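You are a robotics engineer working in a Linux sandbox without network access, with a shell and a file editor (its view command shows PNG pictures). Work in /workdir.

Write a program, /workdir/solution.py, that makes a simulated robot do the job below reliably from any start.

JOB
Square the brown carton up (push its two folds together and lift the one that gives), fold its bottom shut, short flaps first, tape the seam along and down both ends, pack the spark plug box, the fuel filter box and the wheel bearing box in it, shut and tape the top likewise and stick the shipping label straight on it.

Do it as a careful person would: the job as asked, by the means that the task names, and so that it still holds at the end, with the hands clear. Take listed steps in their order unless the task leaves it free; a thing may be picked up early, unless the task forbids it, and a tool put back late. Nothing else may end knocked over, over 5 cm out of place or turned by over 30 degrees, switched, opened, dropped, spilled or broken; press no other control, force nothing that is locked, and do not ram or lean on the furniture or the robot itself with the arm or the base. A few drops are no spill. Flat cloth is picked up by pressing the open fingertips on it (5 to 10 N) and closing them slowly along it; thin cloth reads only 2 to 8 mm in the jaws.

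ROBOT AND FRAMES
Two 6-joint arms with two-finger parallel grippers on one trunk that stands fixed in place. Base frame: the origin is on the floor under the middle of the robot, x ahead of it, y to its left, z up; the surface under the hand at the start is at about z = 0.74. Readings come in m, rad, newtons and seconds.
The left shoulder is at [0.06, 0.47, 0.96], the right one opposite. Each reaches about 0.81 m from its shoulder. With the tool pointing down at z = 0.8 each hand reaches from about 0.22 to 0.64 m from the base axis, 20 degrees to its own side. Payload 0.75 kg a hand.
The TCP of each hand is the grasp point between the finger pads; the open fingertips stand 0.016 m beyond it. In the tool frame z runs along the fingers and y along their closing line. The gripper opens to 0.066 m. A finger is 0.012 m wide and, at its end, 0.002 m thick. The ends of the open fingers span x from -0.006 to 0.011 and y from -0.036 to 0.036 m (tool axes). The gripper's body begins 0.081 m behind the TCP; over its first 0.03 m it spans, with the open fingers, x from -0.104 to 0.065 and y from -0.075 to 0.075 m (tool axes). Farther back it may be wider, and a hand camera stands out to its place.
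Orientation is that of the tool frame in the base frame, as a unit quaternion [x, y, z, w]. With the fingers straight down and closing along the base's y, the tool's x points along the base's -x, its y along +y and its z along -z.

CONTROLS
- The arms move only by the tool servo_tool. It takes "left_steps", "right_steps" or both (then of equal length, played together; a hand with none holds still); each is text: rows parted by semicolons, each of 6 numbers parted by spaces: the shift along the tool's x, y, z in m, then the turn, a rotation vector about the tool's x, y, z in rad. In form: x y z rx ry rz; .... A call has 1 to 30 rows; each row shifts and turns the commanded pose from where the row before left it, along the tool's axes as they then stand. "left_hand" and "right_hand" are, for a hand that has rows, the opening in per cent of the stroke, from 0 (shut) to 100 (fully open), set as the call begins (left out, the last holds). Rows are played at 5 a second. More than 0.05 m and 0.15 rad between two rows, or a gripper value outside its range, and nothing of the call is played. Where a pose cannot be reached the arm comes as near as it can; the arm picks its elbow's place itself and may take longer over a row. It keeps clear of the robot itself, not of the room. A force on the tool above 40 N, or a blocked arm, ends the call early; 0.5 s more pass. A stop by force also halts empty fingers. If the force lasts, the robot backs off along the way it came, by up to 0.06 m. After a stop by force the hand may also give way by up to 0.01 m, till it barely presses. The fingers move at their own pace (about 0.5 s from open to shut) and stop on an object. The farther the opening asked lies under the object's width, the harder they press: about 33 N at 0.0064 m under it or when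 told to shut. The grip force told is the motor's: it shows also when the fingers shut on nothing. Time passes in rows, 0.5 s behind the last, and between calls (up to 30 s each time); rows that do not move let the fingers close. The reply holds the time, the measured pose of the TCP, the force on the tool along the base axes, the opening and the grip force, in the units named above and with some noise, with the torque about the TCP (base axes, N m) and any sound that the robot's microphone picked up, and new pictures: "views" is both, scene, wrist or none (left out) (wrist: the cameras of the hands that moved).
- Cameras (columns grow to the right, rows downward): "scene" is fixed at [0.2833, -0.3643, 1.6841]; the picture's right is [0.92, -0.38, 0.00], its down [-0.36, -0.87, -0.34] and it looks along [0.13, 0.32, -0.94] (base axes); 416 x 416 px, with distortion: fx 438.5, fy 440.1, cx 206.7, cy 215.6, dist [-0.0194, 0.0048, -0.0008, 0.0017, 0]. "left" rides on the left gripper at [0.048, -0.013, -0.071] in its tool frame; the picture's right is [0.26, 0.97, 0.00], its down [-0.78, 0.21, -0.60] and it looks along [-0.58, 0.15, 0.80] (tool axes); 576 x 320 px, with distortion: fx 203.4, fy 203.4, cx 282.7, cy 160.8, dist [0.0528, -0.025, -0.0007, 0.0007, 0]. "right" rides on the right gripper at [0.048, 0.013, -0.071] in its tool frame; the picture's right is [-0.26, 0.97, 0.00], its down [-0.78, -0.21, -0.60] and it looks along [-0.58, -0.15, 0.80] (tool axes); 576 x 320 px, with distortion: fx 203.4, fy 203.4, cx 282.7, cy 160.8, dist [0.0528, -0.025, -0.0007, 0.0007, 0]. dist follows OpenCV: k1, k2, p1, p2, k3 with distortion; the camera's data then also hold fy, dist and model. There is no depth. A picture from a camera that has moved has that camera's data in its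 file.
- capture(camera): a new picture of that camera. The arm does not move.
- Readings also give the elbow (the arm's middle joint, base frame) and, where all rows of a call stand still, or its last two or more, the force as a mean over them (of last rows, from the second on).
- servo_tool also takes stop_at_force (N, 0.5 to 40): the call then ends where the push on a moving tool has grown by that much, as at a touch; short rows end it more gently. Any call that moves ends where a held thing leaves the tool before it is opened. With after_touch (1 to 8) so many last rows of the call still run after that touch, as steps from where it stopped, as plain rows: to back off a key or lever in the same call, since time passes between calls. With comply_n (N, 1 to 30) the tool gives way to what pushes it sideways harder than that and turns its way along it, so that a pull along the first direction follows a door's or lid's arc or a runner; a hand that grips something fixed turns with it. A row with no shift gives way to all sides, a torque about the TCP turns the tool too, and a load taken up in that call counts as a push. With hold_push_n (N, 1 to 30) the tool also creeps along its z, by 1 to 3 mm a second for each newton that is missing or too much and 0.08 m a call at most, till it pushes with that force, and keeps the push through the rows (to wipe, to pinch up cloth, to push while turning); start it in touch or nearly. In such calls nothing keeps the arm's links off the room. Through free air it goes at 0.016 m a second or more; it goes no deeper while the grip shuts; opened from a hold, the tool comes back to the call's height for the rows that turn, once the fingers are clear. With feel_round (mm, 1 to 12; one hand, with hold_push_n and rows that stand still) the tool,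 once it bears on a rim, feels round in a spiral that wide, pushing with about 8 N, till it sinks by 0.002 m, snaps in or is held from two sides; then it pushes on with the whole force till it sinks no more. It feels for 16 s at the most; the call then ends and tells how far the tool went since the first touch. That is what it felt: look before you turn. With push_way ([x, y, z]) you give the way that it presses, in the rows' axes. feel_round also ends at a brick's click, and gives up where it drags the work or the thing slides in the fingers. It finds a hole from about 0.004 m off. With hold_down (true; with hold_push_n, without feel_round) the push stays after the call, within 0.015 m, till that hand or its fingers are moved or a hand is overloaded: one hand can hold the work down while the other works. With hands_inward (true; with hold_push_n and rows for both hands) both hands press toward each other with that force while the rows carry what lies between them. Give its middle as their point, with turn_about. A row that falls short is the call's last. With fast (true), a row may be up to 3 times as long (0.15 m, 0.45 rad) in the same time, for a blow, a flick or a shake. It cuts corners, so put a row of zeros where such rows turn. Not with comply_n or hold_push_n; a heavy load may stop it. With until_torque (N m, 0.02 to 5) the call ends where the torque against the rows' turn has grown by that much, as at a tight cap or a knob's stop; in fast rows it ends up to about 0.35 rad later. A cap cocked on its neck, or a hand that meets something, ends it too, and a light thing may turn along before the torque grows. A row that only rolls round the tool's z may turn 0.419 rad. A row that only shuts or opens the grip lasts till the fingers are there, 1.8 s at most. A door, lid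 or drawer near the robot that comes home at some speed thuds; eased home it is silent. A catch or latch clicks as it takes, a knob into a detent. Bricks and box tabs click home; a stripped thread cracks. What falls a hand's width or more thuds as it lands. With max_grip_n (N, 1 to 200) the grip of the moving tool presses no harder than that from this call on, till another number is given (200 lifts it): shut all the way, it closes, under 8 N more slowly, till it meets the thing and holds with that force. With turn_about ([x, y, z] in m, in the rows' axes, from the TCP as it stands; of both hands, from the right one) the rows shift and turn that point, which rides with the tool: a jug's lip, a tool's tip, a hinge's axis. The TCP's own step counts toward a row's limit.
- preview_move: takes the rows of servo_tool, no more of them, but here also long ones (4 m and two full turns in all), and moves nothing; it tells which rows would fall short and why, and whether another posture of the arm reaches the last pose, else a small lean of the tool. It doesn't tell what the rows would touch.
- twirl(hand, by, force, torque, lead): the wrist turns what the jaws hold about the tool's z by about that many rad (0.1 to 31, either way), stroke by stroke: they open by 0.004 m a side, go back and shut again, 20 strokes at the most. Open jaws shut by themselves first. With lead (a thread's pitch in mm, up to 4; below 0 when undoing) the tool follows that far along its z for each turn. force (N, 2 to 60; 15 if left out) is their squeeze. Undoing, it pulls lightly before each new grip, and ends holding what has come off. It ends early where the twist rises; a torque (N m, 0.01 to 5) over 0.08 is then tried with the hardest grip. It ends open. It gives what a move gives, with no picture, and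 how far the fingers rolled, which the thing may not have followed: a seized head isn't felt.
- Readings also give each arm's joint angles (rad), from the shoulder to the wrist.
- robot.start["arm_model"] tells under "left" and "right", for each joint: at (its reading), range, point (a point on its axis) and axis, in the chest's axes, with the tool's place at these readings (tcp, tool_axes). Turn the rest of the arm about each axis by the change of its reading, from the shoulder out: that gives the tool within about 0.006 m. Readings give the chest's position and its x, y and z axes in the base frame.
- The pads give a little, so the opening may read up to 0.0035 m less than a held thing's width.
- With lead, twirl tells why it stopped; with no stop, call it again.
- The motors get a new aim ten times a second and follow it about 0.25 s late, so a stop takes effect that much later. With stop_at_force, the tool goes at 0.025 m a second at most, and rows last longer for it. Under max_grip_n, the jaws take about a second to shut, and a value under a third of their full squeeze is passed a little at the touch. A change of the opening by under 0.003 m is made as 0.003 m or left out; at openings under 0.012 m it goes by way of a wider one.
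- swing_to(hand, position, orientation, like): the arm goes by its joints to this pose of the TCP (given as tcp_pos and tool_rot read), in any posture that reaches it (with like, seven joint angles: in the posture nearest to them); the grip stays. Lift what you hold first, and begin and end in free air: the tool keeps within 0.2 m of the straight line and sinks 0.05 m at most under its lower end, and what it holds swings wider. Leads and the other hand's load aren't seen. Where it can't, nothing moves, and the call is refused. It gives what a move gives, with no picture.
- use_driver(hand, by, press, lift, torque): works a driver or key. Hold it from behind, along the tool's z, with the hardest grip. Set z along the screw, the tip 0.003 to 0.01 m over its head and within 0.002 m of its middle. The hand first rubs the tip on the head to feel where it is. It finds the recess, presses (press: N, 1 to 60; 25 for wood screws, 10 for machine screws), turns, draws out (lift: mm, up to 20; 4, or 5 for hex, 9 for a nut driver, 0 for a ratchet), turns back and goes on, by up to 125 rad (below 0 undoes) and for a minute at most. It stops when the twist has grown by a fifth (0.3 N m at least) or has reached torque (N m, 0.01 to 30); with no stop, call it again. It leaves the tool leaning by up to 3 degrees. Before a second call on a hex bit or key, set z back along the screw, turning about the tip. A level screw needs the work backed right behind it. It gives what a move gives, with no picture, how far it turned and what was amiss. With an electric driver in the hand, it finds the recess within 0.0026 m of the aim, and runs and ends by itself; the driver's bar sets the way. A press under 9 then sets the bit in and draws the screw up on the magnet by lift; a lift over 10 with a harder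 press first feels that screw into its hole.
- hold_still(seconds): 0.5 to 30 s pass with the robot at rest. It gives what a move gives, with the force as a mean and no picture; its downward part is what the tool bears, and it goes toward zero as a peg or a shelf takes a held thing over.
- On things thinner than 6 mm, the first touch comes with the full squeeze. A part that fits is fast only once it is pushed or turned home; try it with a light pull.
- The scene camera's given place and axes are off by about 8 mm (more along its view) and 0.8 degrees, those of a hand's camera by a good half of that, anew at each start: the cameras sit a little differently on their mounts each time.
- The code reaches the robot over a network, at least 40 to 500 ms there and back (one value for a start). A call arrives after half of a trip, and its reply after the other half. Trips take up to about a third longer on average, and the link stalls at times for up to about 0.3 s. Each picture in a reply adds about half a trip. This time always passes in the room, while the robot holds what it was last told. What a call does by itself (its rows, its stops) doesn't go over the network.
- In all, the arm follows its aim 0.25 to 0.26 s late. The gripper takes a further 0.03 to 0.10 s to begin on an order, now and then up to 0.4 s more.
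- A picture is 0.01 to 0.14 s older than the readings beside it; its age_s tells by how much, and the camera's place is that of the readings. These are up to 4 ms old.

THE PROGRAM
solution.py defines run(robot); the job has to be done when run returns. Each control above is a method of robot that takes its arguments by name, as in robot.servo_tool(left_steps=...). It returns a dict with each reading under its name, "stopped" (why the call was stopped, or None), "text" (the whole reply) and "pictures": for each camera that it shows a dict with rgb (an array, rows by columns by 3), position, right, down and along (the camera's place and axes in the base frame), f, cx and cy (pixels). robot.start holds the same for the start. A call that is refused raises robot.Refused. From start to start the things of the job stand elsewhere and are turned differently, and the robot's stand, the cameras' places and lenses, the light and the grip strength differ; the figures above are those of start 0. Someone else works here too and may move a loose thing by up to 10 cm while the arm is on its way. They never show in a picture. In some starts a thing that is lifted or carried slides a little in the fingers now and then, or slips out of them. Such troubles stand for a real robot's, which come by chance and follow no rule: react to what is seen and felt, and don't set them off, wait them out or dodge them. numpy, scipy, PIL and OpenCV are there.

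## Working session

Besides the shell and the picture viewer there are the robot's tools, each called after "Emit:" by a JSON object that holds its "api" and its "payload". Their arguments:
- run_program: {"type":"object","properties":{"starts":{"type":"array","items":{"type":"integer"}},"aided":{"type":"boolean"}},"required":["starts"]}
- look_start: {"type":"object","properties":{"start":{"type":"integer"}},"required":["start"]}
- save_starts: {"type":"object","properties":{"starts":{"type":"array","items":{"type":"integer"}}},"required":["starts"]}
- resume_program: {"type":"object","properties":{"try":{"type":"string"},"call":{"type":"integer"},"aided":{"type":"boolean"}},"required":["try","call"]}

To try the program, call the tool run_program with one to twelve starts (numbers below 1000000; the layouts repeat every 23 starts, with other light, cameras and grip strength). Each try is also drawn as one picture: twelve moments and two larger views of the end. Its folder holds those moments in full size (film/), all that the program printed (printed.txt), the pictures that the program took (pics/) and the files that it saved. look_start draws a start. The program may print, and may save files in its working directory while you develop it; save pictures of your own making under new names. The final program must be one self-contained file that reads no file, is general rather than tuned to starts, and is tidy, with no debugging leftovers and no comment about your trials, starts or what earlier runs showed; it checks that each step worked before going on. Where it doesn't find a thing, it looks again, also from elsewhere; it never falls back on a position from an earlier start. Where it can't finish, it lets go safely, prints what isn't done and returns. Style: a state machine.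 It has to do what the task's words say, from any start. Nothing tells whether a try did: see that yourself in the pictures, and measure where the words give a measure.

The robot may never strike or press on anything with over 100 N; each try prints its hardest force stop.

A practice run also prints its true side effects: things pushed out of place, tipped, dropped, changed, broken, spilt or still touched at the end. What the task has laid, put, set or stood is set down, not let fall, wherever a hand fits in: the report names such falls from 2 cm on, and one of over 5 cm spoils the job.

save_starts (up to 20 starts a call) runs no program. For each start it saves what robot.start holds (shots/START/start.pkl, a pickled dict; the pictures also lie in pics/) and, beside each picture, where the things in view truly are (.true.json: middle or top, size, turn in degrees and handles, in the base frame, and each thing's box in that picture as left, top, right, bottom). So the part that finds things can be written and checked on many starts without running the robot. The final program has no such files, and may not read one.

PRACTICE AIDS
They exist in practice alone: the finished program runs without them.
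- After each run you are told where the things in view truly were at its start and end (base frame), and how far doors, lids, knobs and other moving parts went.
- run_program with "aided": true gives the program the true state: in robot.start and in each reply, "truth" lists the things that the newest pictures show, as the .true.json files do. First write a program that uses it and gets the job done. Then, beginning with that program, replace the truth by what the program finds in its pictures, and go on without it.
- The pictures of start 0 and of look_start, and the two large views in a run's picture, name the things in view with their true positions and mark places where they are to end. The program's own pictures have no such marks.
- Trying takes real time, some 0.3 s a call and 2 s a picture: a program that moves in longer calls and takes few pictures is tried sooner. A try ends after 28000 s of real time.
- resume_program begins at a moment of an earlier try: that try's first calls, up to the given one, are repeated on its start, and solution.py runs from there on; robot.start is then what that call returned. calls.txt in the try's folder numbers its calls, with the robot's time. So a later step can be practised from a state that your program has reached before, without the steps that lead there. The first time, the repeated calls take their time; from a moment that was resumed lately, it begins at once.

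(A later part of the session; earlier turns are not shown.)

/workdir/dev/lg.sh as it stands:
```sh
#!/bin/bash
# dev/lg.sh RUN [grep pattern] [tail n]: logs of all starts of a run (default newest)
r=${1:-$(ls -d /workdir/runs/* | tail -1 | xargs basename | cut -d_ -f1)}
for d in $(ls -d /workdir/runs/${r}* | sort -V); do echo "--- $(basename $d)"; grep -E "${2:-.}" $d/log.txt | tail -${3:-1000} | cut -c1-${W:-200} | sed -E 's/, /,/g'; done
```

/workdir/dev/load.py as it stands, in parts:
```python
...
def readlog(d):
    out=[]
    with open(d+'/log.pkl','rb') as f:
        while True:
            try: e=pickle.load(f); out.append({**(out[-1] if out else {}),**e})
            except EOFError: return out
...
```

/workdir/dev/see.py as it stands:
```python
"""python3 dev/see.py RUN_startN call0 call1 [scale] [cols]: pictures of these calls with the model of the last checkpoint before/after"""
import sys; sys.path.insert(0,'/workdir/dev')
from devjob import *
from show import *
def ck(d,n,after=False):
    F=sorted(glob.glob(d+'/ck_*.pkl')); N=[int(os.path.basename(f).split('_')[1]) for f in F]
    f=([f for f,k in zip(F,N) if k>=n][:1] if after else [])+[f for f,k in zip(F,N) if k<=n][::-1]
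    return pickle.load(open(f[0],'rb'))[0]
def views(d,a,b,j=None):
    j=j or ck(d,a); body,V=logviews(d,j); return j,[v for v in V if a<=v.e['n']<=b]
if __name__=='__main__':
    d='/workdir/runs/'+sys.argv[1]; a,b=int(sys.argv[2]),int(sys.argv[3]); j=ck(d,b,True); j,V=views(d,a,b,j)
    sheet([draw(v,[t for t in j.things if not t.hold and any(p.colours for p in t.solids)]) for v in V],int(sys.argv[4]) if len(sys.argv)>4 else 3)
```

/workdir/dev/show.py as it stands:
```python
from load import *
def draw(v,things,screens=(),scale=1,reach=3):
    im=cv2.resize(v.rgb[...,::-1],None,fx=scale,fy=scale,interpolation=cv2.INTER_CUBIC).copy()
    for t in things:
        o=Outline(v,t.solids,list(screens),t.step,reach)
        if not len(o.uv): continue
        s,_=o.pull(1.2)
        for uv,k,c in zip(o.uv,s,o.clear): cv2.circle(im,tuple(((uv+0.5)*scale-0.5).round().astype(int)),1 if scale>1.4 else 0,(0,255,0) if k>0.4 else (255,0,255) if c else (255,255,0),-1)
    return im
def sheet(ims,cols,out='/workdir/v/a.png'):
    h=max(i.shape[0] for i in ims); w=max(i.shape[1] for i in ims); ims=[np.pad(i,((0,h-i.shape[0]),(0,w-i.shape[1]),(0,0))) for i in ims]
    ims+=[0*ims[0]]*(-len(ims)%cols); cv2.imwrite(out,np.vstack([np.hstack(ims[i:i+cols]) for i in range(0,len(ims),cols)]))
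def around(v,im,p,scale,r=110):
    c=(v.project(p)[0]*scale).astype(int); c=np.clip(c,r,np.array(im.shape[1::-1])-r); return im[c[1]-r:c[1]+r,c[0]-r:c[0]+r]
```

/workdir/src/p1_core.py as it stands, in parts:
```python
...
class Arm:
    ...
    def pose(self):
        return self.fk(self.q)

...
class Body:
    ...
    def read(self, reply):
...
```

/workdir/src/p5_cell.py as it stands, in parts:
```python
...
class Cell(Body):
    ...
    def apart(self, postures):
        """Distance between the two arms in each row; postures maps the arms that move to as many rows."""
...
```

Emit:
{"api": "resume_program", "payload": {"try": "083_start0", "call": 129, "aided": true}}

```text
start 0: the program ran to its end; ended at 233 s after 48 calls; force stops 0; side effects: pk carton left bottom is still touched; pk carton back bottom is still touched; pk carton right bottom is still touched; pk carton does not stay where it was left; picture: runs/085_start0/film.png
truly, at the start (base frame, m): spark plug box middle [0.336, -0.331, 0.759], turned -89.0 degrees; brown carton inside top [0.417, 0.081, 0.818], turned -82.0 degrees; fuel filter box middle [0.412, -0.354, 0.763], turned -89.0 degrees; wheel bearing box middle [0.414, -0.244, 0.758], turned -89.0 degrees; shipping label middle [0.541, -0.316, 0.821], turned -89.0 degrees; brown carton left bottom flap middle [0.372, 0.11, 0.748], turned to 0.0 degrees (shut 90.0, open 0.0); brown carton front bottom flap middle [0.373, 0.075, 0.742], turned to 0.0 degrees (shut 90.0, open 0.0); spares board middle [0.46, -0.298, 0.743], turned -89.0 degrees; label feeder middle [0.567, -0.316, 0.783], turned -89.0 degrees; brown carton left wall middle [0.456, 0.121, 0.748], turned to 2.0 degrees (shut 90.0, open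 0.0); brown carton back bottom flap middle [0.393, -0.074, 0.751], turned to 0.0 degrees (shut 90.0, open 0.0); brown carton back wall middle [0.481, -0.062, 0.751], turned to 178.0 degrees (shut 90.0, open 0.0); brown carton left top flap middle [0.541, 0.132, 0.748], turned to 0.0 degrees (shut 90.0, open 0.0); brown carton front top flap middle [0.549, 0.098, 0.742], turned to 0.0 degrees (shut 90.0, open 0.0); brown carton back top flap middle [0.569, -0.05, 0.751], turned to 0.0 degrees (shut 90.0, open 0.0); red tape gun middle [0.501, 0.325, 0.775], turned 0.0 degrees
truly, at the end (base frame, m): brown carton middle [0.419, 0.046, 0.882], turned -161.0 degrees; spark plug box middle [0.336, -0.331, 0.759], turned -89.0 degrees; brown carton inside top [0.446, -0.03, 0.918], turned -161.0 degrees; fuel filter box middle [0.412, -0.354, 0.763], turned -89.0 degrees; wheel bearing box middle [0.414, -0.244, 0.758], turned -89.0 degrees; shipping label middle [0.541, -0.316, 0.821], turned -89.0 degrees; brown carton front bottom flap middle [0.413, 0.063, 0.962], turned to -43.2 degrees (shut 90.0, open 0.0); brown carton right bottom flap middle [0.369, -0.057, 0.901], turned to 120.4 degrees (shut 90.0, open 0.0); brown carton left bottom flap middle [0.513, -0.005, 0.92], turned to 90.0 degrees (shut 90.0, open 0.0); brown carton front top flap middle [0.416, 0.055, 0.793], turned to 0.6 degrees (shut 90.0, open 0.0); brown carton right wall middle [0.336, -0.064, 0.874], turned to 87.8 degrees (shut 90.0, open 0.0); brown carton back wall middle [0.465, -0.099, 0.866], turned to 92.2 degrees (shut 90.0, open 0.0); brown carton left wall middle [0.547, 0.011, 0.874], turned to 87.8 degrees (shut 90.0, open 0.0); brown carton back bottom flap middle [0.467,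 -0.106, 0.954], turned to 3.7 degrees (shut 90.0, open 0.0); brown carton right top flap middle [0.334, -0.055, 0.789], turned to 0.2 degrees (shut 90.0, open 0.0); brown carton back top flap middle [0.461, -0.09, 0.778], turned to 1.2 degrees (shut 90.0, open 0.0)
truly, parts that move: brown carton left bottom flap turns from 90 (shut) to 0 (open) degrees: 0 at the start, 0 to 156.9 on the way, 90 at the end; brown carton front bottom flap turns from 90 (shut) to 0 (open) degrees: 0 at the start, -113.7 to 0.3 on the way, -43.2 at the end; brown carton left wall turns from 90 (shut) to 0 (open) degrees: 2 at the start, 2 to 135 on the way, 87.8 at the end; brown carton back bottom flap turns from 90 (shut) to 0 (open) degrees: 0 at the start, -116.6 to 40.8 on the way, 3.7 at the end; brown carton back wall turns from 90 (shut) to 0 (open) degrees: 178 at the start, 45 to 178 on the way, 92.2 at the end; brown carton left top flap turns from 90 (shut) to 0 (open) degrees: 0 at the start, 0 to 0 on the way, -0 at the end; brown carton front top flap turns from 90 (shut) to 0 (open) degrees: 0 at the start, -0.8 to 1 on the way, 0.6 at the end; brown carton back top flap turns from 90 (shut) to 0 (open) degrees: 0 at the start, 0 to 7.6 on the way, 1.2 at the end
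```

```bash
cd /workdir && dev/lg.sh 084 " tr |FIND|TROU|Err"; dev/lg.sh 085 " tr |FIND|TROU|Err"
```

```text
--- 084_start8
 64 tr [12.0,0.0,-0.035] l[1,1,-3] F[16,11,9] r[0,1,0] F[6,-11,-4] TRUE [442,6,758] h83.0 s76.7  rise1/-12
 66 tr [19.333,0.0,-0.035] l[0,0,-2] F[14,5,3] r[-1,0,0] F[-4,-13,-6] TRUE [442,8,767] h83.0 s69.7  rise1/-19
 68 tr [27.333,0.0,-0.035] l[-1,0,-1] F[8,2,-4] r[1,1,1] F[0,-8,-6] TRUE [440,12,778] h82.7 s60.7  rise1/-28
 70 tr [30.0,0.0,-0.035] l[-2,1,-2] F[10,3,-2] r[1,1,1] F[-1,-8,-5] TRUE [440,14,781] h82.7 s57.7  rise1/-31
 72 tr [40.0,2.667,-0.041] l[-2,1,-6] F[10,-2,-8] r[0,1,2] F[-2,-6,-6] TRUE [440,13,791] h82.8 s49.9  rise2/-38
 74 tr [55.0,8.667,-0.049] l[-2,1,-4] F[11,-3,-7] r[0,1,1] F[-3,-6,-5] TRUE [436,14,812] h84.0 s35.6  rise8/-46
 76 tr [60.0,11.0,-0.052] l[-4,2,-5] F[10,-4,-8] r[0,1,4] F[-6,-10,-3] TRUE [434,16,819] h84.8 s30.3  rise10/-50
 78 tr [80.0,18.333,-0.077] l[-2,2,-5] F[11,-2,-6] r[0,0,1] F[-1,-3,-7] TRUE [432,3,842] h85.4 s10.7  rise18/-62
 80 tr [106.667,30.667,-0.103] l[-1,1,-3] F[10,-2,-5] r[-1,3,2] F[0,-1,-5] TRUE [427,-10,872] h-2.9 s-15.4  rise30/-75
 82 tr [125.0,39.0,-0.117] l[-2,0,-4] F[11,-4,-5] r[1,3,3] F[-9,-10,1] TRUE [426,-16,886] h-5.2 s-33.6  rise38/-86
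 84 tr [136.667,43.667,-0.127] l[0,0,0] F[-10,12,4] r[1,1,2] F[11,6,1] TRUE [426,-22,894] h0.0 s-43.2  rise44/-90
 86 tr [140.0,45.0,-0.13] l[2,5,-3] F[-10,16,3] r[3,-4,2] F[11,2,2] TRUE [428,-25,895] h0.0 s-43.5  rise44/-89
 88 tr [126.667,45.0,-0.108] l[-1,-1,-2] F[10,-5,-4] r[1,2,5] F[11,6,1] TRUE [426,-20,889] h0.0 s-35.6  rise40/-86
 90 tr [110.0,48.333,-0.064] l[1,1,-3] F[0,3,-7] r[1,1,3] F[3,-2,3] TRUE [425,-8,828] h89.7 s-8.2  rise5/-87
 92 tr [98.333,55.333,-0.014] l[-1,-1,-1] F[0,-2,-6] r[1,-1,0] F[3,1,4] TRUE [425,8,819] h89.7 s-2.2  rise0/-88
 94 tr [90.333,66.0,0.03] l[0,-1,-1] F[0,0,-6] r[-1,-3,-2] F[-8,-6,4] TRUE [425,25,818] h89.7 s-3.5  rise-0/-86
 96 tr [85.333,77.333,0.06] l[1,1,-2] F[-10,6,-1] r[1,-1,1] F[-7,-7,6] TRUE [426,43,819] h89.7 s0.7  rise0/-89
 98 tr [84.0,81.0,0.068] l[0,1,-1] F[-10,7,-2] r[1,-2,0] F[-8,-6,4] TRUE [426,47,819] h89.5 s1.9  rise0/-88
FIND TRUE [426,45,818] h89.5 s3.5  rise0/-86
TROUBLE square bottom call 100 stop ['p7_carton.py",line 114,in square']
--- 085_start0
 138 tr [-81.823,0.0,0.097] l[0,1,-2] F[3,0,4] r[0,-1,0] F[2,2,3] TRUE [398,19,866] h28.5 s2.8 Bb-65 Fb-64 Lb96 Rb96
 143 tr [-74.823,0.3,0.06] l[2,1,2] F[-10,12,5] r[7,-5,8] F[12,-1,1] TRUE [403,15,866] h28.6 s2.4 Bb-59 Fb-62 Lb96 Rb94
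 146 tr [-59.823] l[1,-1,6] F[0,2,-6] r[2,2,9] F[0,-2,-5] TRUE [400,18,866] h28.6 s2.4 Bb-44 Fb-46 Lb95 Rb94
 149 tr [-41.095] l[1,-1,6] F[-1,3,-6] r[-2,5,3] F[0,-2,-8] TRUE [397,22,869] h28.3 s2.4 Bb-33 Fb-32 Lb95 Rb94
 152 tr [-22.367] l[1,-1,1] F[-8,7,-1] r[-4,5,2] F[2,-3,-5] TRUE [400,22,871] h27.4 s2.3 Bb-18 Fb-22 Lb95 Rb94
 155 tr [-3.639] l[0,-2,-1] F[-8,8,-3] r[-3,4,2] F[1,-4,-6] TRUE [399,26,886] h30.9 s2.2 Bb12 Fb-26 Lb95 Rb94 rise4/11
 158 tr [15.089] l[0,0,-2] F[-8,8,-2] r[-3,3,4] F[-8,-10,-1] TRUE [413,22,883] h30.0 s2.5 Bb41 Fb-27 Lb95 Rb94 rise0/17
 161 tr [33.816] l[-1,0,-3] F[-6,7,0] r[-2,3,-3] F[-7,-6,0] TRUE [416,26,888] h28.5 s2.5 Bb7 Fb-43 Lb94 Rb94 rise0/29
 164 tr [52.544] l[0,-1,-4] F[-7,7,0] r[-4,5,-4] F[3,1,4] TRUE [436,-14,882] h28.5 s2.5 Bb6 Fb-43 Lb92 Rb92 rise0/46
 167 tr [71.272] l[0,0,-6] F[-7,6,1] r[-3,1,-7] F[3,1,4] TRUE [436,-12,883] h28.6 s2.8 Bb6 Fb-43 Lb92 Rb92 rise0/45
 170 tr [90.0] l[1,0,-2] F[-1,3,5] r[0,-1,-7] F[3,1,4] TRUE [437,-14,879] h28.4 s2.8 Bb6 Bt8 Fb-45 Lb92 Rb92 rise0/44
TROUBLE fold_long bottom call 174 the long flaps are not down ['p7_carton.py",line 239,in fold_long','p1_core.py",line 469,in expect']
```

```bash
cd /workdir && cat > dev/t50.py <<'EOF'
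import sys; sys.path.insert(0,'/workdir/dev')
from see import *
for d,n in (('083_start8',76),('083_start15',235)):
    d='/workdir/runs/'+d; j=ck(d,n); L={e['n']:e for e in readlog(d)}
    for k in (n-1,n):
        j.read(L[k]); print(k,'measured',j.apart({a:[a.q] for a in j.both}),'goal',j.apart({a:[L[k]['arms'][a.name]['goal']] for a in j.both}),[a.pose.p for a in j.both])
    print(L[n]['kw']['left_steps'].count(';')+1)
EOF
python3 dev/t50.py
```

```text
75 measured [0.1] goal [0.1] [array([0.4771, 0.2289, 1.0325]), array([ 0.4736, -0.1548,  1.0322])]
76 measured [0.0037] goal [0.001] [array([0.2897, 0.1499, 1.0601]), array([ 0.2918, -0.0746,  1.0588])]
10
234 measured [0.1] goal [0.1] [array([0.4745, 0.2291, 1.0307]), array([ 0.4752, -0.1598,  1.0288])]
235 measured [0.0063] goal [0.0019] [array([0.2882, 0.1508, 1.059 ]), array([ 0.2943, -0.0789,  1.0584])]
10
```

```bash
cd /workdir && ls && wc -l src/*.py dev/*.py
```

```text
dev
kin0.py
pics
runs
shots
solution.py
src
start0
tab.py
v
   521 src/p1_core.py
   230 src/p2_survey.py
   193 src/p3_sight.py
    80 src/p4_things.py
   167 src/p5_cell.py
   141 src/p6_grips.py
   243 src/p7_carton.py
   227 src/p8_job.py
    31 src/p9_machine.py
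    42 dev/base.py
    28 dev/bot.py
    33 dev/cam.py
     9 dev/crop.py
    47 dev/design.py
    83 dev/devjob.py
    39 dev/dry.py
    58 dev/dryjob.py
    27 dev/e1.py
    11 dev/e10.py
    19 dev/e11.py
    18 dev/e12.py
    39 dev/e13.py
    36 dev/e14.py
    41 dev/e15.py
    25 dev/e16.py
    26 dev/e17.py
    35 dev/e18.py
    17 dev/e19.py
    11 dev/e2.py
    28 dev/e20.py
    26 dev/e21.py
    15 dev/e22.py
    17 dev/e23.py
    19 dev/e24.py
    19 dev/e25.py
    24 dev/e26.py
    23 dev/e27.py
    18 dev/e28.py
    21 dev/e29.py
    16 dev/e3.py
    20 dev/e30.py
    19 dev/e31.py
    28 dev/e32.py
    27 dev/e33.py
    35 dev/e34.py
    38 dev/e35.py
    31 dev/e36.py
    21 dev/e37.py
    15 dev/e38.py
    21 dev/e39.py
    28 dev/e4.py
     5 dev/e40.py
    20 dev/e5.py
    47 dev/e6.py
    25 dev/e7.py
    18 dev/e8.py
    22 dev/e9.py
     2 dev/f1.py
    24 dev/f2.py
    32 dev/f3.py
     6 dev/f4.py
    16 dev/felt.py
    45 dev/fit1.py
    16 dev/fric.py
    47 dev/geo.py
    65 dev/harness.py
    23 dev/load.py
    15 dev/mkworlds.py
    15 dev/mont.py
    11 dev/ortho.py
    62 dev/pnp.py
    17 dev/s1.py
    13 dev/see.py
    14 dev/show.py
    98 dev/steps.py
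    14 dev/t1.py
    21 dev/t10.py
     6 dev/t11.py
    14 dev/t2.py
    11 dev/t20.py
     8 dev/t21.py
    15 dev/t22.py
    15 dev/t23.py
    18 dev/t24.py
    16 dev/t25.py
    12 dev/t26.py
    10 dev/t27.py
    16 dev/t28.py
     5 dev/t29.py
    10 dev/t3.py
     6 dev/t30.py
     8 dev/t31.py
    17 dev/t32.py
    26 dev/t33.py
    19 dev/t34.py
    24 dev/t35.py
     5 dev/t36.py
    20 dev/t37.py
    14 dev/t38.py
    13 dev/t39.py
    20 dev/t4.py
    10 dev/t40.py
    16 dev/t41.py
    11 dev/t42.py
    15 dev/t43.py
    10 dev/t5.py
     7 dev/t50.py
    20 dev/t6.py
     7 dev/t7.py
     4 dev/t8.py
    13 dev/t9.py
    20 dev/truth0.py
    29 dev/world.py
  4169 total
```

```bash
cd /workdir && cat src/p1_core.py
```

```text
import itertools
import math
from collections import Counter
from functools import cached_property, lru_cache

import cv2
import numpy as np
from scipy.interpolate import make_interp_spline
from scipy.spatial.distance import cdist
from scipy.spatial.transform import Rotation

DEG = math.pi / 180
X, Y, Z = np.eye(3)
DOWN = np.diag([-1.0, 1.0, -1.0])
TABLE = 0.74
BOARD_TOP = TABLE + 0.006
TIP = 0.016                      # fingertips beyond the TCP
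STROKE = 0.066
UNCLEAR, MAT, TAN, RED, GREEN, BLUE, ORANGE, WHITE = range(8)      # colours; MAT is that of the table


class Trouble(Exception):
    """A step did not work out."""


class Lost(Trouble):
    """What the fingers held has left them."""


# ---------------------------------------------------------------- geometry

def vec(*a):
    return np.array(a, float)


def unit(v):
    v = np.asarray(v, float)
    return v / np.linalg.norm(v)


def wrap(a, period=2 * math.pi):
    return (a + period / 2) % period - period / 2


def turn(v):
    """Rotation matrix of a rotation vector."""
    return cv2.Rodrigues(np.asarray(v, float).copy())[0]


def rotvec(R):
    return Rotation.from_matrix(R).as_rotvec()


def rx(a):
    c, s = math.cos(a), math.sin(a)
    return np.array([[1, 0, 0], [0, c, -s], [0, s, c]])


def ry(a):
    c, s = math.cos(a), math.sin(a)
    return np.array([[c, 0, s], [0, 1, 0], [-s, 0, c]])


def rz(a):
    c, s = math.cos(a), math.sin(a)
    return np.array([[c, -s, 0], [s, c, 0], [0, 0, 1]])


def aim(z, x):
    """Rotation whose z is given and whose x lies as near to the given one as it can."""
    z = unit(z)
    x = unit(x - z * (z @ x))
    return np.column_stack([x, np.cross(z, x), z])


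class Pose:
    def __init__(self, p=(0, 0, 0), R=None):
        self.p = np.array(p, float)
        self.R = np.eye(3) if R is None else np.array(R, float)

    def __matmul__(self, other):
        if isinstance(other, Pose):
            return Pose(self.p + self.R @ other.p, self.R @ other.R)
        return np.asarray(other, float) @ self.R.T + self.p

    def inv(self):
        return Pose(-self.R.T @ self.p, self.R.T)

    def shifted(self, d):
        return Pose(self.p + d, self.R)

    def back(self, d):
        return self.shifted(-d * self.R[:, 2])

    def toward(self, other, t):
        return Pose(self.p + t * (other.p - self.p), self.R @ turn(t * rotvec(self.R.T @ other.R)))

    def gap(self, other):
        return np.linalg.norm(other.p - self.p), np.linalg.norm(rotvec(self.R.T @ other.R))

    @property
    def yaw(self):
        return math.atan2(self.R[1, 0], self.R[0, 0])


def nudge(v):
    return Pose(v[:3], turn(v[3:6]))


def flat(x, y, yaw, z=0.0):
    return Pose((x, y, z), rz(yaw))


def tip_at(p, R):
    """Pose of the TCP that puts the middle of the fingertips at p."""
    return Pose(p, R).back(TIP)


def lattice(low, high, step=0.02):
    axes = [np.linspace(a, b, math.ceil((b - a) / step) + 1) for a, b in zip(low, high)]
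    return np.stack(np.meshgrid(*axes, indexing="ij"), -1).reshape(-1, 3)


def finger_points(width):
    """Points on the edges of both fingers, in the tool frame."""
    return np.array([(x, side * (width / 2 + y), TIP - 0.071 * t)
                     for t in np.linspace(0, 1, 8) for side in (1, -1)
                     for x in (-0.002 - 0.022 * t, 0.010 + 0.02 * t) for y in (0, 0.002 + 0.025 * t)])


HAND_BODY = np.vstack([lattice((-0.03, -0.075, -0.105), (0.03, 0.075, -0.075)),
                       lattice((0.04, -0.027, -0.09), (0.064, 0.027, -0.066)),
                       lattice((-0.11, -0.022, -0.14), (-0.06, 0.022, -0.09)),
                       lattice((-0.033, -0.033, -0.23), (0.033, 0.033, -0.105), 0.033)])


# ---------------------------------------------------------------- arms

class Arm:
    """Kinematics of one arm, with the errors that the survey finds in its readings."""

    LIMITS = np.array([[-3.054, 3.054], [-1.815, 1.2217], [0.2, 3.106],
                       [-3.054, 3.054], [-1.83, 2.199], [-3.054, 3.054]])
    UPPER, FORE, HAND = vec(0.0596, 0, 0.3), 0.3, 0.1998
    SOFTNESS = vec(0.38, 0.205, 0.17, 0.68, 0.3, 3.5) * DEG        # per N m
    push = np.zeros(3)                                             # force that is to be exerted ...
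    probe = TIP * Z                                                # ... by this point of the tool frame
    load = (0.0, np.zeros(3))                                      # mass and centre of what the hand carries

    def __init__(self, name):
        self.name = name
        self.side = 1 if name == "left" else -1
        self.shoulder = vec(0.06, 0.47 * self.side, 0.96)
        self.errors = np.zeros(18)        # joint zeros, place of the base, seat of the camera
        self.q = self.goal = self.sent = None
        self.width = STROKE
        self.drift = np.zeros(6)          # what the model of sag and friction misses
        self.slack = np.zeros(6)          # side of its friction that each joint rests on
        self.seat = None                  # pose of the hand's camera in the tool frame
        self.held = None                  # the thing in the fingers

    def chain(self, q):
        """Nominal tool pose, and a point and the direction of each joint's axis."""
        s = -self.side
        R0 = rz(s * q[0])
        R1 = R0 @ ry(q[1])
        R2 = R1 @ ry(q[2])
        R3 = R2 @ rz(s * q[3])
        R4 = R3 @ ry(q[4])
        elbow = self.shoulder + R1 @ self.UPPER
        wrist = elbow + R2[:, 2] * self.FORE
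        tool = Pose(wrist + R4[:, 2] * self.HAND, R4 @ rz(s * q[5]))
        points = np.array([self.shoulder, self.shoulder, elbow, wrist, wrist, wrist])
        axes = np.array([s * Z, R0[:, 1], R0[:, 1], s * R2[:, 2], R3[:, 1], s * R4[:, 2]])
        return tool, points, axes

    def base(self, errors):
        R = turn(errors[9:12])
        return Pose(self.shoulder + errors[6:9] - R @ self.shoulder, R)

    def fk(self, q, errors=None):
        errors = self.errors if errors is None else errors
        return self.base(errors) @ self.chain(q + errors[:6])[0]

    @property
    def wrist(self):
        """The way that the wrist is bent: 1 or -1."""
        return 1 if self.goal is None or self.goal[4] > 0 else -1

    def ik(self, pose, wrist=None):
        """Joint readings that put the tool at the pose, or None."""
        q = self.solve(self.base(self.errors).inv() @ pose, wrist or self.wrist)
        return None if q is None else q - self.errors[:6]

    def solve(self, pose, wrist):
        s = -self.side
        w = pose.p - pose.R[:, 2] * self.HAND - self.shoulder
        upper, crook = np.linalg.norm(self.UPPER), math.atan2(self.UPPER[0], self.UPPER[2])
        c = (w @ w - upper ** 2 - self.FORE ** 2) / (2 * upper * self.FORE)
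        if abs(c) > 1:
            return None
        bend, swing = math.acos(c), math.atan2(w[1], w[0])
        lean = (math.atan2(math.hypot(w[0], w[1]), w[2]) - crook
                - math.atan2(self.FORE * math.sin(bend), upper + self.FORE * c))
        M = (rz(swing) @ ry(lean + bend + crook)).T @ pose.R
        return vec(s * swing, lean, bend + crook, s * math.atan2(wrist * M[1, 2], wrist * M[0, 2]),
                   wrist * math.acos(min(1.0, max(-1.0, M[2, 2]))), s * math.atan2(wrist * M[2, 1], -wrist * M[2, 0]))

    def room(self, pose, wrist=None):
        """Angle left before the nearest joint stop or a straight wrist; below 0 if the pose is out of reach."""
        q = self.ik(pose, wrist)
        if q is None:
            return -1.0
        return min(abs(q[4]) - 0.12, *(q - self.LIMITS[:, 0]), *(self.LIMITS[:, 1] - q))

    def posture(self, pose, wrist):
        if self.room(pose, wrist) < 0:
            raise Trouble(f"the {self.name} arm cannot reach {pose.p.round(3)}")
        return self.ik(pose, wrist)

    def bulk(self, q, width=None):
        """Points on the hand and its load, then on the axis of the forearm, with the radius at each."""
        tool, joints, _ = self.chain(q + self.errors[:6])
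        hand = np.vstack([HAND_BODY, finger_points(self.width if width is None else width)]
                         + ([self.held.hold @ self.held.cloud] if self.held else []))
        points = self.base(self.errors) @ np.vstack([tool @ hand, np.linspace(joints[2], joints[3], 10)])
        return points, np.r_[np.zeros(len(hand)), np.full(10, 0.035)]

    def give(self, q):
        """Sag and friction band of each joint, in rad."""
        tool, points, axes = self.chain(q)
        elbow, wrist = points[2], points[3]
        load = np.zeros(6)
        for mass, centre, borne in ((0.8, 0.3 * self.shoulder + 0.7 * elbow, 2),
                                    (0.73, 0.38 * elbow + 0.62 * wrist, 3),
                                    (0.72, wrist + tool.R @ vec(-0.01, 0, 0.069), 6)):
            moments = np.cross(centre - points[:borne], -9.81 * mass * Z)
            load[:borne] += (moments * axes[:borne]).sum(1)
        sag = vec(0, 0.205, 0.103, 0.8, 0.7, 0) * DEG * load
        for point, force in ((self.probe, self.push), (self.load[1], 9.81 * self.load[0] * Z)):
            sag -= self.SOFTNESS * (np.cross(tool @ point - points, force) * axes).sum(1)
        return sag, vec(0.18, 0.68 + 0.07 * abs(load[1]), 0.5, 0.17, 0.3, 0.27) * DEG

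    def command(self, q):
        """Nominal pose to ask for, so that the joints come to rest at q."""
        self.slack = np.clip(self.slack + (q - self.goal) / (0.25 * DEG), -1, 1)
        self.goal = q
        sag, band = self.give(q)
        return self.chain(q - sag + band * self.slack + self.drift)[0]

    @property
    def pose(self):
        return self.fk(self.q)

    @property
    def target(self):
        return self.fk(self.goal)

    @property
    def miss(self):
        return self.pose.gap(self.target)[0]


# ---------------------------------------------------------------- cameras

class View:
    """One picture with the pose of its camera."""

    def __init__(self, picture, arm=None, cast=(0, 0, 0)):
        self.rgb = np.asarray(picture["rgb"])
        self.cast = cast                  # of brightness, red against green and green against blue, as logarithms
        self.focal = vec(picture["f"], picture.get("fy", picture["f"]))
        self.centre = vec(picture["cx"], picture["cy"])
        self.dist = np.asarray(picture.get("dist", np.zeros(5)), float)
        u, _, v = np.linalg.svd(np.column_stack([picture[k] for k in ("right", "down", "along")]))
        self.told = self.pose = Pose(picture["position"], u @ v)
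        self.arm = arm
        if arm is not None:
            self.q, self.width = arm.q.copy(), arm.width
            self.seat = arm.seat = arm.chain(self.q)[0].inv() @ self.told

    def placed(self, errors):
        if self.arm is None:
            return self.told @ nudge(errors)
        return self.arm.fk(self.q, errors) @ self.seat @ nudge(errors[12:])

    def project(self, points):
        """Pixels of the points; those behind or far beside the camera land outside the picture."""
        local = (np.asarray(points, float).reshape(-1, 3) - self.pose.p) @ self.pose.R
        x, y = (local[:, :2] / np.maximum(local[:, 2:], 1e-4)).T
        r2 = np.minimum(x * x + y * y, 3.0)
        k1, k2, p1, p2, k3 = self.dist
        gain = 1 + r2 * (k1 + r2 * (k2 + r2 * k3))
        uv = np.column_stack([x * gain + 2 * p1 * x * y + p2 * (r2 + 2 * x * x),
                              y * gain + 2 * p2 * x * y + p1 * (r2 + 2 * y * y)])
        uv[local[:, 2] < 0.005] = -1e4
        return np.clip(uv * self.focal + self.centre, -1e4, 1e4)

    def sights(self, uv):
        """Unit rays through the pixels, in the camera's frame."""
        K = np.array([[self.focal[0], 0, self.centre[0]], [0, self.focal[1], self.centre[1]], [0, 0, 1]])
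        n = cv2.undistortPoints(np.asarray(uv, float).reshape(-1, 1, 2), K, self.dist).reshape(-1, 2)
        rays = np.column_stack([n, np.ones(len(n))])
        return rays / np.linalg.norm(rays, axis=1, keepdims=True)

    def on_level(self, uv, z):
        rays = self.sights(uv) @ self.pose.R.T
        return self.pose.p + rays * ((z - self.pose.p[2]) / rays[:, 2:])

    def shows(self, uv, margin=3):
        return ((uv > margin) & (uv < vec(*self.rgb.shape[1::-1]) - margin)).all(-1)

    @cached_property
    def smooth(self):
        return cv2.GaussianBlur(self.rgb.astype(np.float32), (0, 0), 1.0) + 4

    @property
    def tints(self):
        """Logarithms of the brightness and of the ratios of red to green and of green to blue."""
        r, g, b = np.moveaxis(np.log(self.smooth), 2, 0)
        return np.stack([g, r - g, g - b], -1) - np.float32(self.cast)

    @cached_property
    def colours(self):
        light, rg, gb = np.moveaxis(self.tints, 2, 0)
        tests = {RED: (rg > 0.45) & (rg > gb + 0.25), ORANGE: (rg > 0.15) & (gb > 0.75),
                 GREEN: (rg < -0.33) & (gb > 0.15), BLUE: (rg < -0.15) & (gb < -0.25),
                 TAN: (rg > 0.03) & (gb > 0.15), MAT: (rg < -0.075) & (abs(gb - 0.09) < 0.17) & (light > 3.8),
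                 WHITE: (abs(rg) < 0.09) & (abs(gb) < 0.14) & (light > 4.85)}
        return (np.select(list(tests.values()), list(tests)) * (light > 3.4)).astype(np.uint8)

    @cached_property
    def slopes(self):
        """Slopes of the three colour channels, along the rows and down the columns."""
        return [cv2.Sobel(np.log(self.smooth + 30), cv2.CV_32F, i, 1 - i) / 8 for i in (1, 0)]


def pick(image, uv, how=cv2.INTER_LINEAR):
    """What the image holds at the pixels, which come as rows of pixels."""
    uv = uv.astype(np.float32)
    return cv2.remap(image, uv[..., 0], uv[..., 1], how)


# ---------------------------------------------------------------- motion

class Body:
    """Moves the arms along paths of true tool poses and takes pictures."""

    ROW = 0.2

    def __init__(self, robot):
        self.robot = robot
        self.left, self.right = Arm("left"), Arm("right")
        self.arms = {"left": self.left, "right": self.right}
        self.scene_errors = np.zeros(6)
        self.casts = {camera: np.zeros(3) for camera in ("scene", "left", "right")}
        self.heard = []
        self.read(robot.start)
        for arm in self.arms.values():
            self.reset(arm)

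    def read(self, reply):
        for line in reply.get("text", "").splitlines():
            if line.startswith("heard:"):
                self.heard += [sound.strip() for sound in line[6:].split(",")]
        for name, arm in self.arms.items():
            if name + "_tcp_pos" not in reply:
                continue
            arm.width = float(reply[name + "_grip_width"])
            arm.force = np.array(reply[name + "_ft_force"], float)
            arm.q = np.delete(np.array(reply[name + "_joint angles"], float), 2)
        return reply

    def call(self, control, **arguments):
        try:
            return self.read(getattr(self.robot, control)(**arguments))
        except self.robot.Refused as refusal:
            raise Trouble(f"{control} was refused: {refusal}")

    @staticmethod
    def reset(arm):
        arm.drift, arm.slack, arm.push = np.zeros(6), np.zeros(6), np.zeros(3)
        arm.goal = arm.q.copy()
        arm.sent = arm.command(arm.goal)

    def look(self, camera):
        picture = self.call("capture", camera=camera)
        picture = picture["pictures"][camera] if "pictures" in picture else picture
        view = View(picture, self.arms.get(camera), self.casts[camera])
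        view.pose = view.placed(self.scene_errors if view.arm is None else view.arm.errors)
        return view

    def swing(self, arm, q):
        """Goes by the joints, in free air. This also fixes where the commanded pose is."""
        arm.goal = arm.q.copy()
        asked = arm.command(q)
        try:
            reply = self.call("swing_to", hand=arm.name, position=asked.p.tolist(),
                              orientation=Rotation.from_matrix(asked.R).as_quat().tolist(),
                              like=np.insert(q, 2, 0.0).tolist())
        except Trouble:
            self.reset(arm)
            raise
        arm.sent = asked
        self.check(reply, [arm])

    def check(self, reply, arms):
        if reply.get("stopped"):
            for arm in arms:
                self.reset(arm)
            raise (Lost if "left the tool" in reply["stopped"] else Trouble)(f"the move was stopped: {reply['stopped']}")

    def play(self, joints, push=None, **options):
        """Plays rows of joint readings; joints maps each moving arm to its rows, push to its force at their end or at each."""
        count = len(next(iter(joints.values())))
        ramps = {arm: force if np.ndim(force) == 2 else np.linspace(arm.push, force, count + 1)[1:]
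                 for arm, force in (push or {}).items()}
        joints = {**{arm: [arm.goal] * count for arm in ramps}, **joints}
        rows = {arm: [] for arm in joints}
        for n, stations in enumerate(zip(*joints.values())):
            steps = {}
            for arm, q in zip(joints, stations):
                if arm in ramps:
                    arm.push = ramps[arm][n]
                asked = arm.command(q)
                steps[arm], arm.sent = arm.sent.inv() @ asked, asked
            gaps = np.array([Pose().gap(step) for step in steps.values()])
            parts = max(1, math.ceil((gaps / (0.049, 0.148)).max()))
            for arm, step in steps.items():
                spin = rotvec(step.R) / parts
                rows[arm] += [np.r_[turn(-i * spin) @ step.p / parts, spin] for i in range(parts)]
        for first in range(0, len(next(iter(rows.values()))), 30):
            texts = {arm.name + "_steps": "; ".join(" ".join(f"{v:.6f}" for v in row) for row in part[first:first + 30])
                     for arm, part in rows.items()}
            self.check(self.call("servo_tool", views="none", **texts, **options), joints)

    def move(self, paths, speed=0.12, spin=0.5, push=None, **options):
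        """Follows straight lines through the poses; paths maps each moving arm to as many of them."""
        paths = {arm: [path] if isinstance(path, Pose) else list(path) for arm, path in paths.items()}
        joints = {arm: [] for arm in paths}
        last = {arm: arm.target for arm in paths}
        arrivals = [0]
        for goals in zip(*paths.values()):
            gaps = [last[arm].gap(goal) for arm, goal in zip(paths, goals)]
            count = max(1, *(math.ceil(max(d / speed, a / spin) / self.ROW - 1e-6) for d, a in gaps))
            for arm, goal in zip(paths, goals):
                for i in range(1, count + 1):
                    pose = last[arm].toward(goal, i / count)
                    q = arm.ik(pose)
                    if arm.room(pose) < 0 or abs(q - (joints[arm] or [arm.goal])[-1]).max() > 1.0:
                        raise Trouble(f"the {arm.name} arm cannot follow a path near {pose.p.round(3)}")
                    joints[arm].append(q)
                last[arm] = goal
            arrivals.append(arrivals[-1] + count)
        push = {arm: force if np.ndim(force) == 1 else make_interp_spline(arrivals, [arm.push, *force], 1)(
            np.arange(arrivals[-1]) + 1) for arm, force in (push or {}).items()}
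        self.play(joints, push, **options)

    def follow(self, arms, grip, stations, **options):
        """Moves through the poses, and exerts the forces, that grip gives for an arm's side and each station."""
        plans = {arm: [grip(arm.side, *station) for station in stations] for arm in arms}
        self.move({arm: [pose for pose, _ in plan] for arm, plan in plans.items()},
                  push={arm: [force for _, force in plan] for arm, plan in plans.items()}, **options)

    @staticmethod
    def expect(arms, within, trouble):
        """Checks that the hands have got to where they were sent."""
        if any(arm.miss > within for arm in arms):
            raise Trouble(trouble)

    def pause(self, seconds):
        self.call("hold_still", seconds=seconds)

    def sweep(self, routes, **options):
        """Goes straight through joint space; routes maps each moving arm to the postures it passes."""
        for arm in routes:
            arm.drift = np.zeros(6)
        self.play(self.paced(routes), **options)

    def paced(self, routes):
        """As many rows of joint readings for each arm, from where it is through the postures of its route."""
        timed = {}
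        for arm, route in routes.items():
            stops = [arm.goal, *np.reshape(route, (-1, 6))]
            fine = np.vstack([arm.goal] + [np.linspace(a, b, 13)[1:] for a, b in zip(stops, stops[1:])])
            poses = [arm.fk(q) for q in fine]
            gaps = np.column_stack([[a.gap(b) for a, b in zip(poses, poses[1:])], abs(np.diff(fine, axis=0)).max(1)])
            paces = (0.14, 0.5, 0.9) if arm.held else (0.22, 0.68, 1.2)
            timed[arm] = np.r_[0, np.cumsum((gaps / paces).max(1) + 1e-6)], fine
        count = math.ceil(max(times[-1] for times, _ in timed.values()) / self.ROW)
        return {arm: make_interp_spline(times, fine, 1)(np.linspace(0, times[-1], count + 1)[1:])
                for arm, (times, fine) in timed.items()}

    def settle(self, *arms, within=0.0015, tries=3):
        """Takes up what sag and friction have left, in free air."""
        self.expect(arms, 0.011, "a hand is held up by something")
        for _ in range(tries):
            off = [arm for arm in arms if arm.miss > within]
            if not off:
                return
            for arm in off:
                miss = arm.goal - arm.q
                far = abs(miss) > 0.12 * DEG
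                onward = far & (np.sign(miss) * arm.slack > 0.5)
                arm.drift += np.where(onward, 1.0, 0.6 * far) * miss
                arm.slack = np.where(far, np.sign(miss), arm.slack)
            self.play({arm: [arm.goal] for arm in off})

    def press(self, push, rows=4):
        """Changes the force that the fingertips exert where they are."""
        for arm, force in push.items():
            before, sag = arm.push, arm.give(arm.goal)[0]
            arm.push = force
            arm.slack = np.clip(arm.slack + (sag - arm.give(arm.goal)[0]) / (0.25 * DEG), -1, 1)
            arm.push = before
        self.play({arm: [arm.goal] * rows for arm in push}, push)

    def grip(self, arm, width, force=200):
        """Sets the opening and waits for the fingers."""
        self.play({arm: [arm.goal] * 3}, max_grip_n=force,
                  **{arm.name + "_hand": float(np.clip(100 * width / STROKE, 0, 100))})
```

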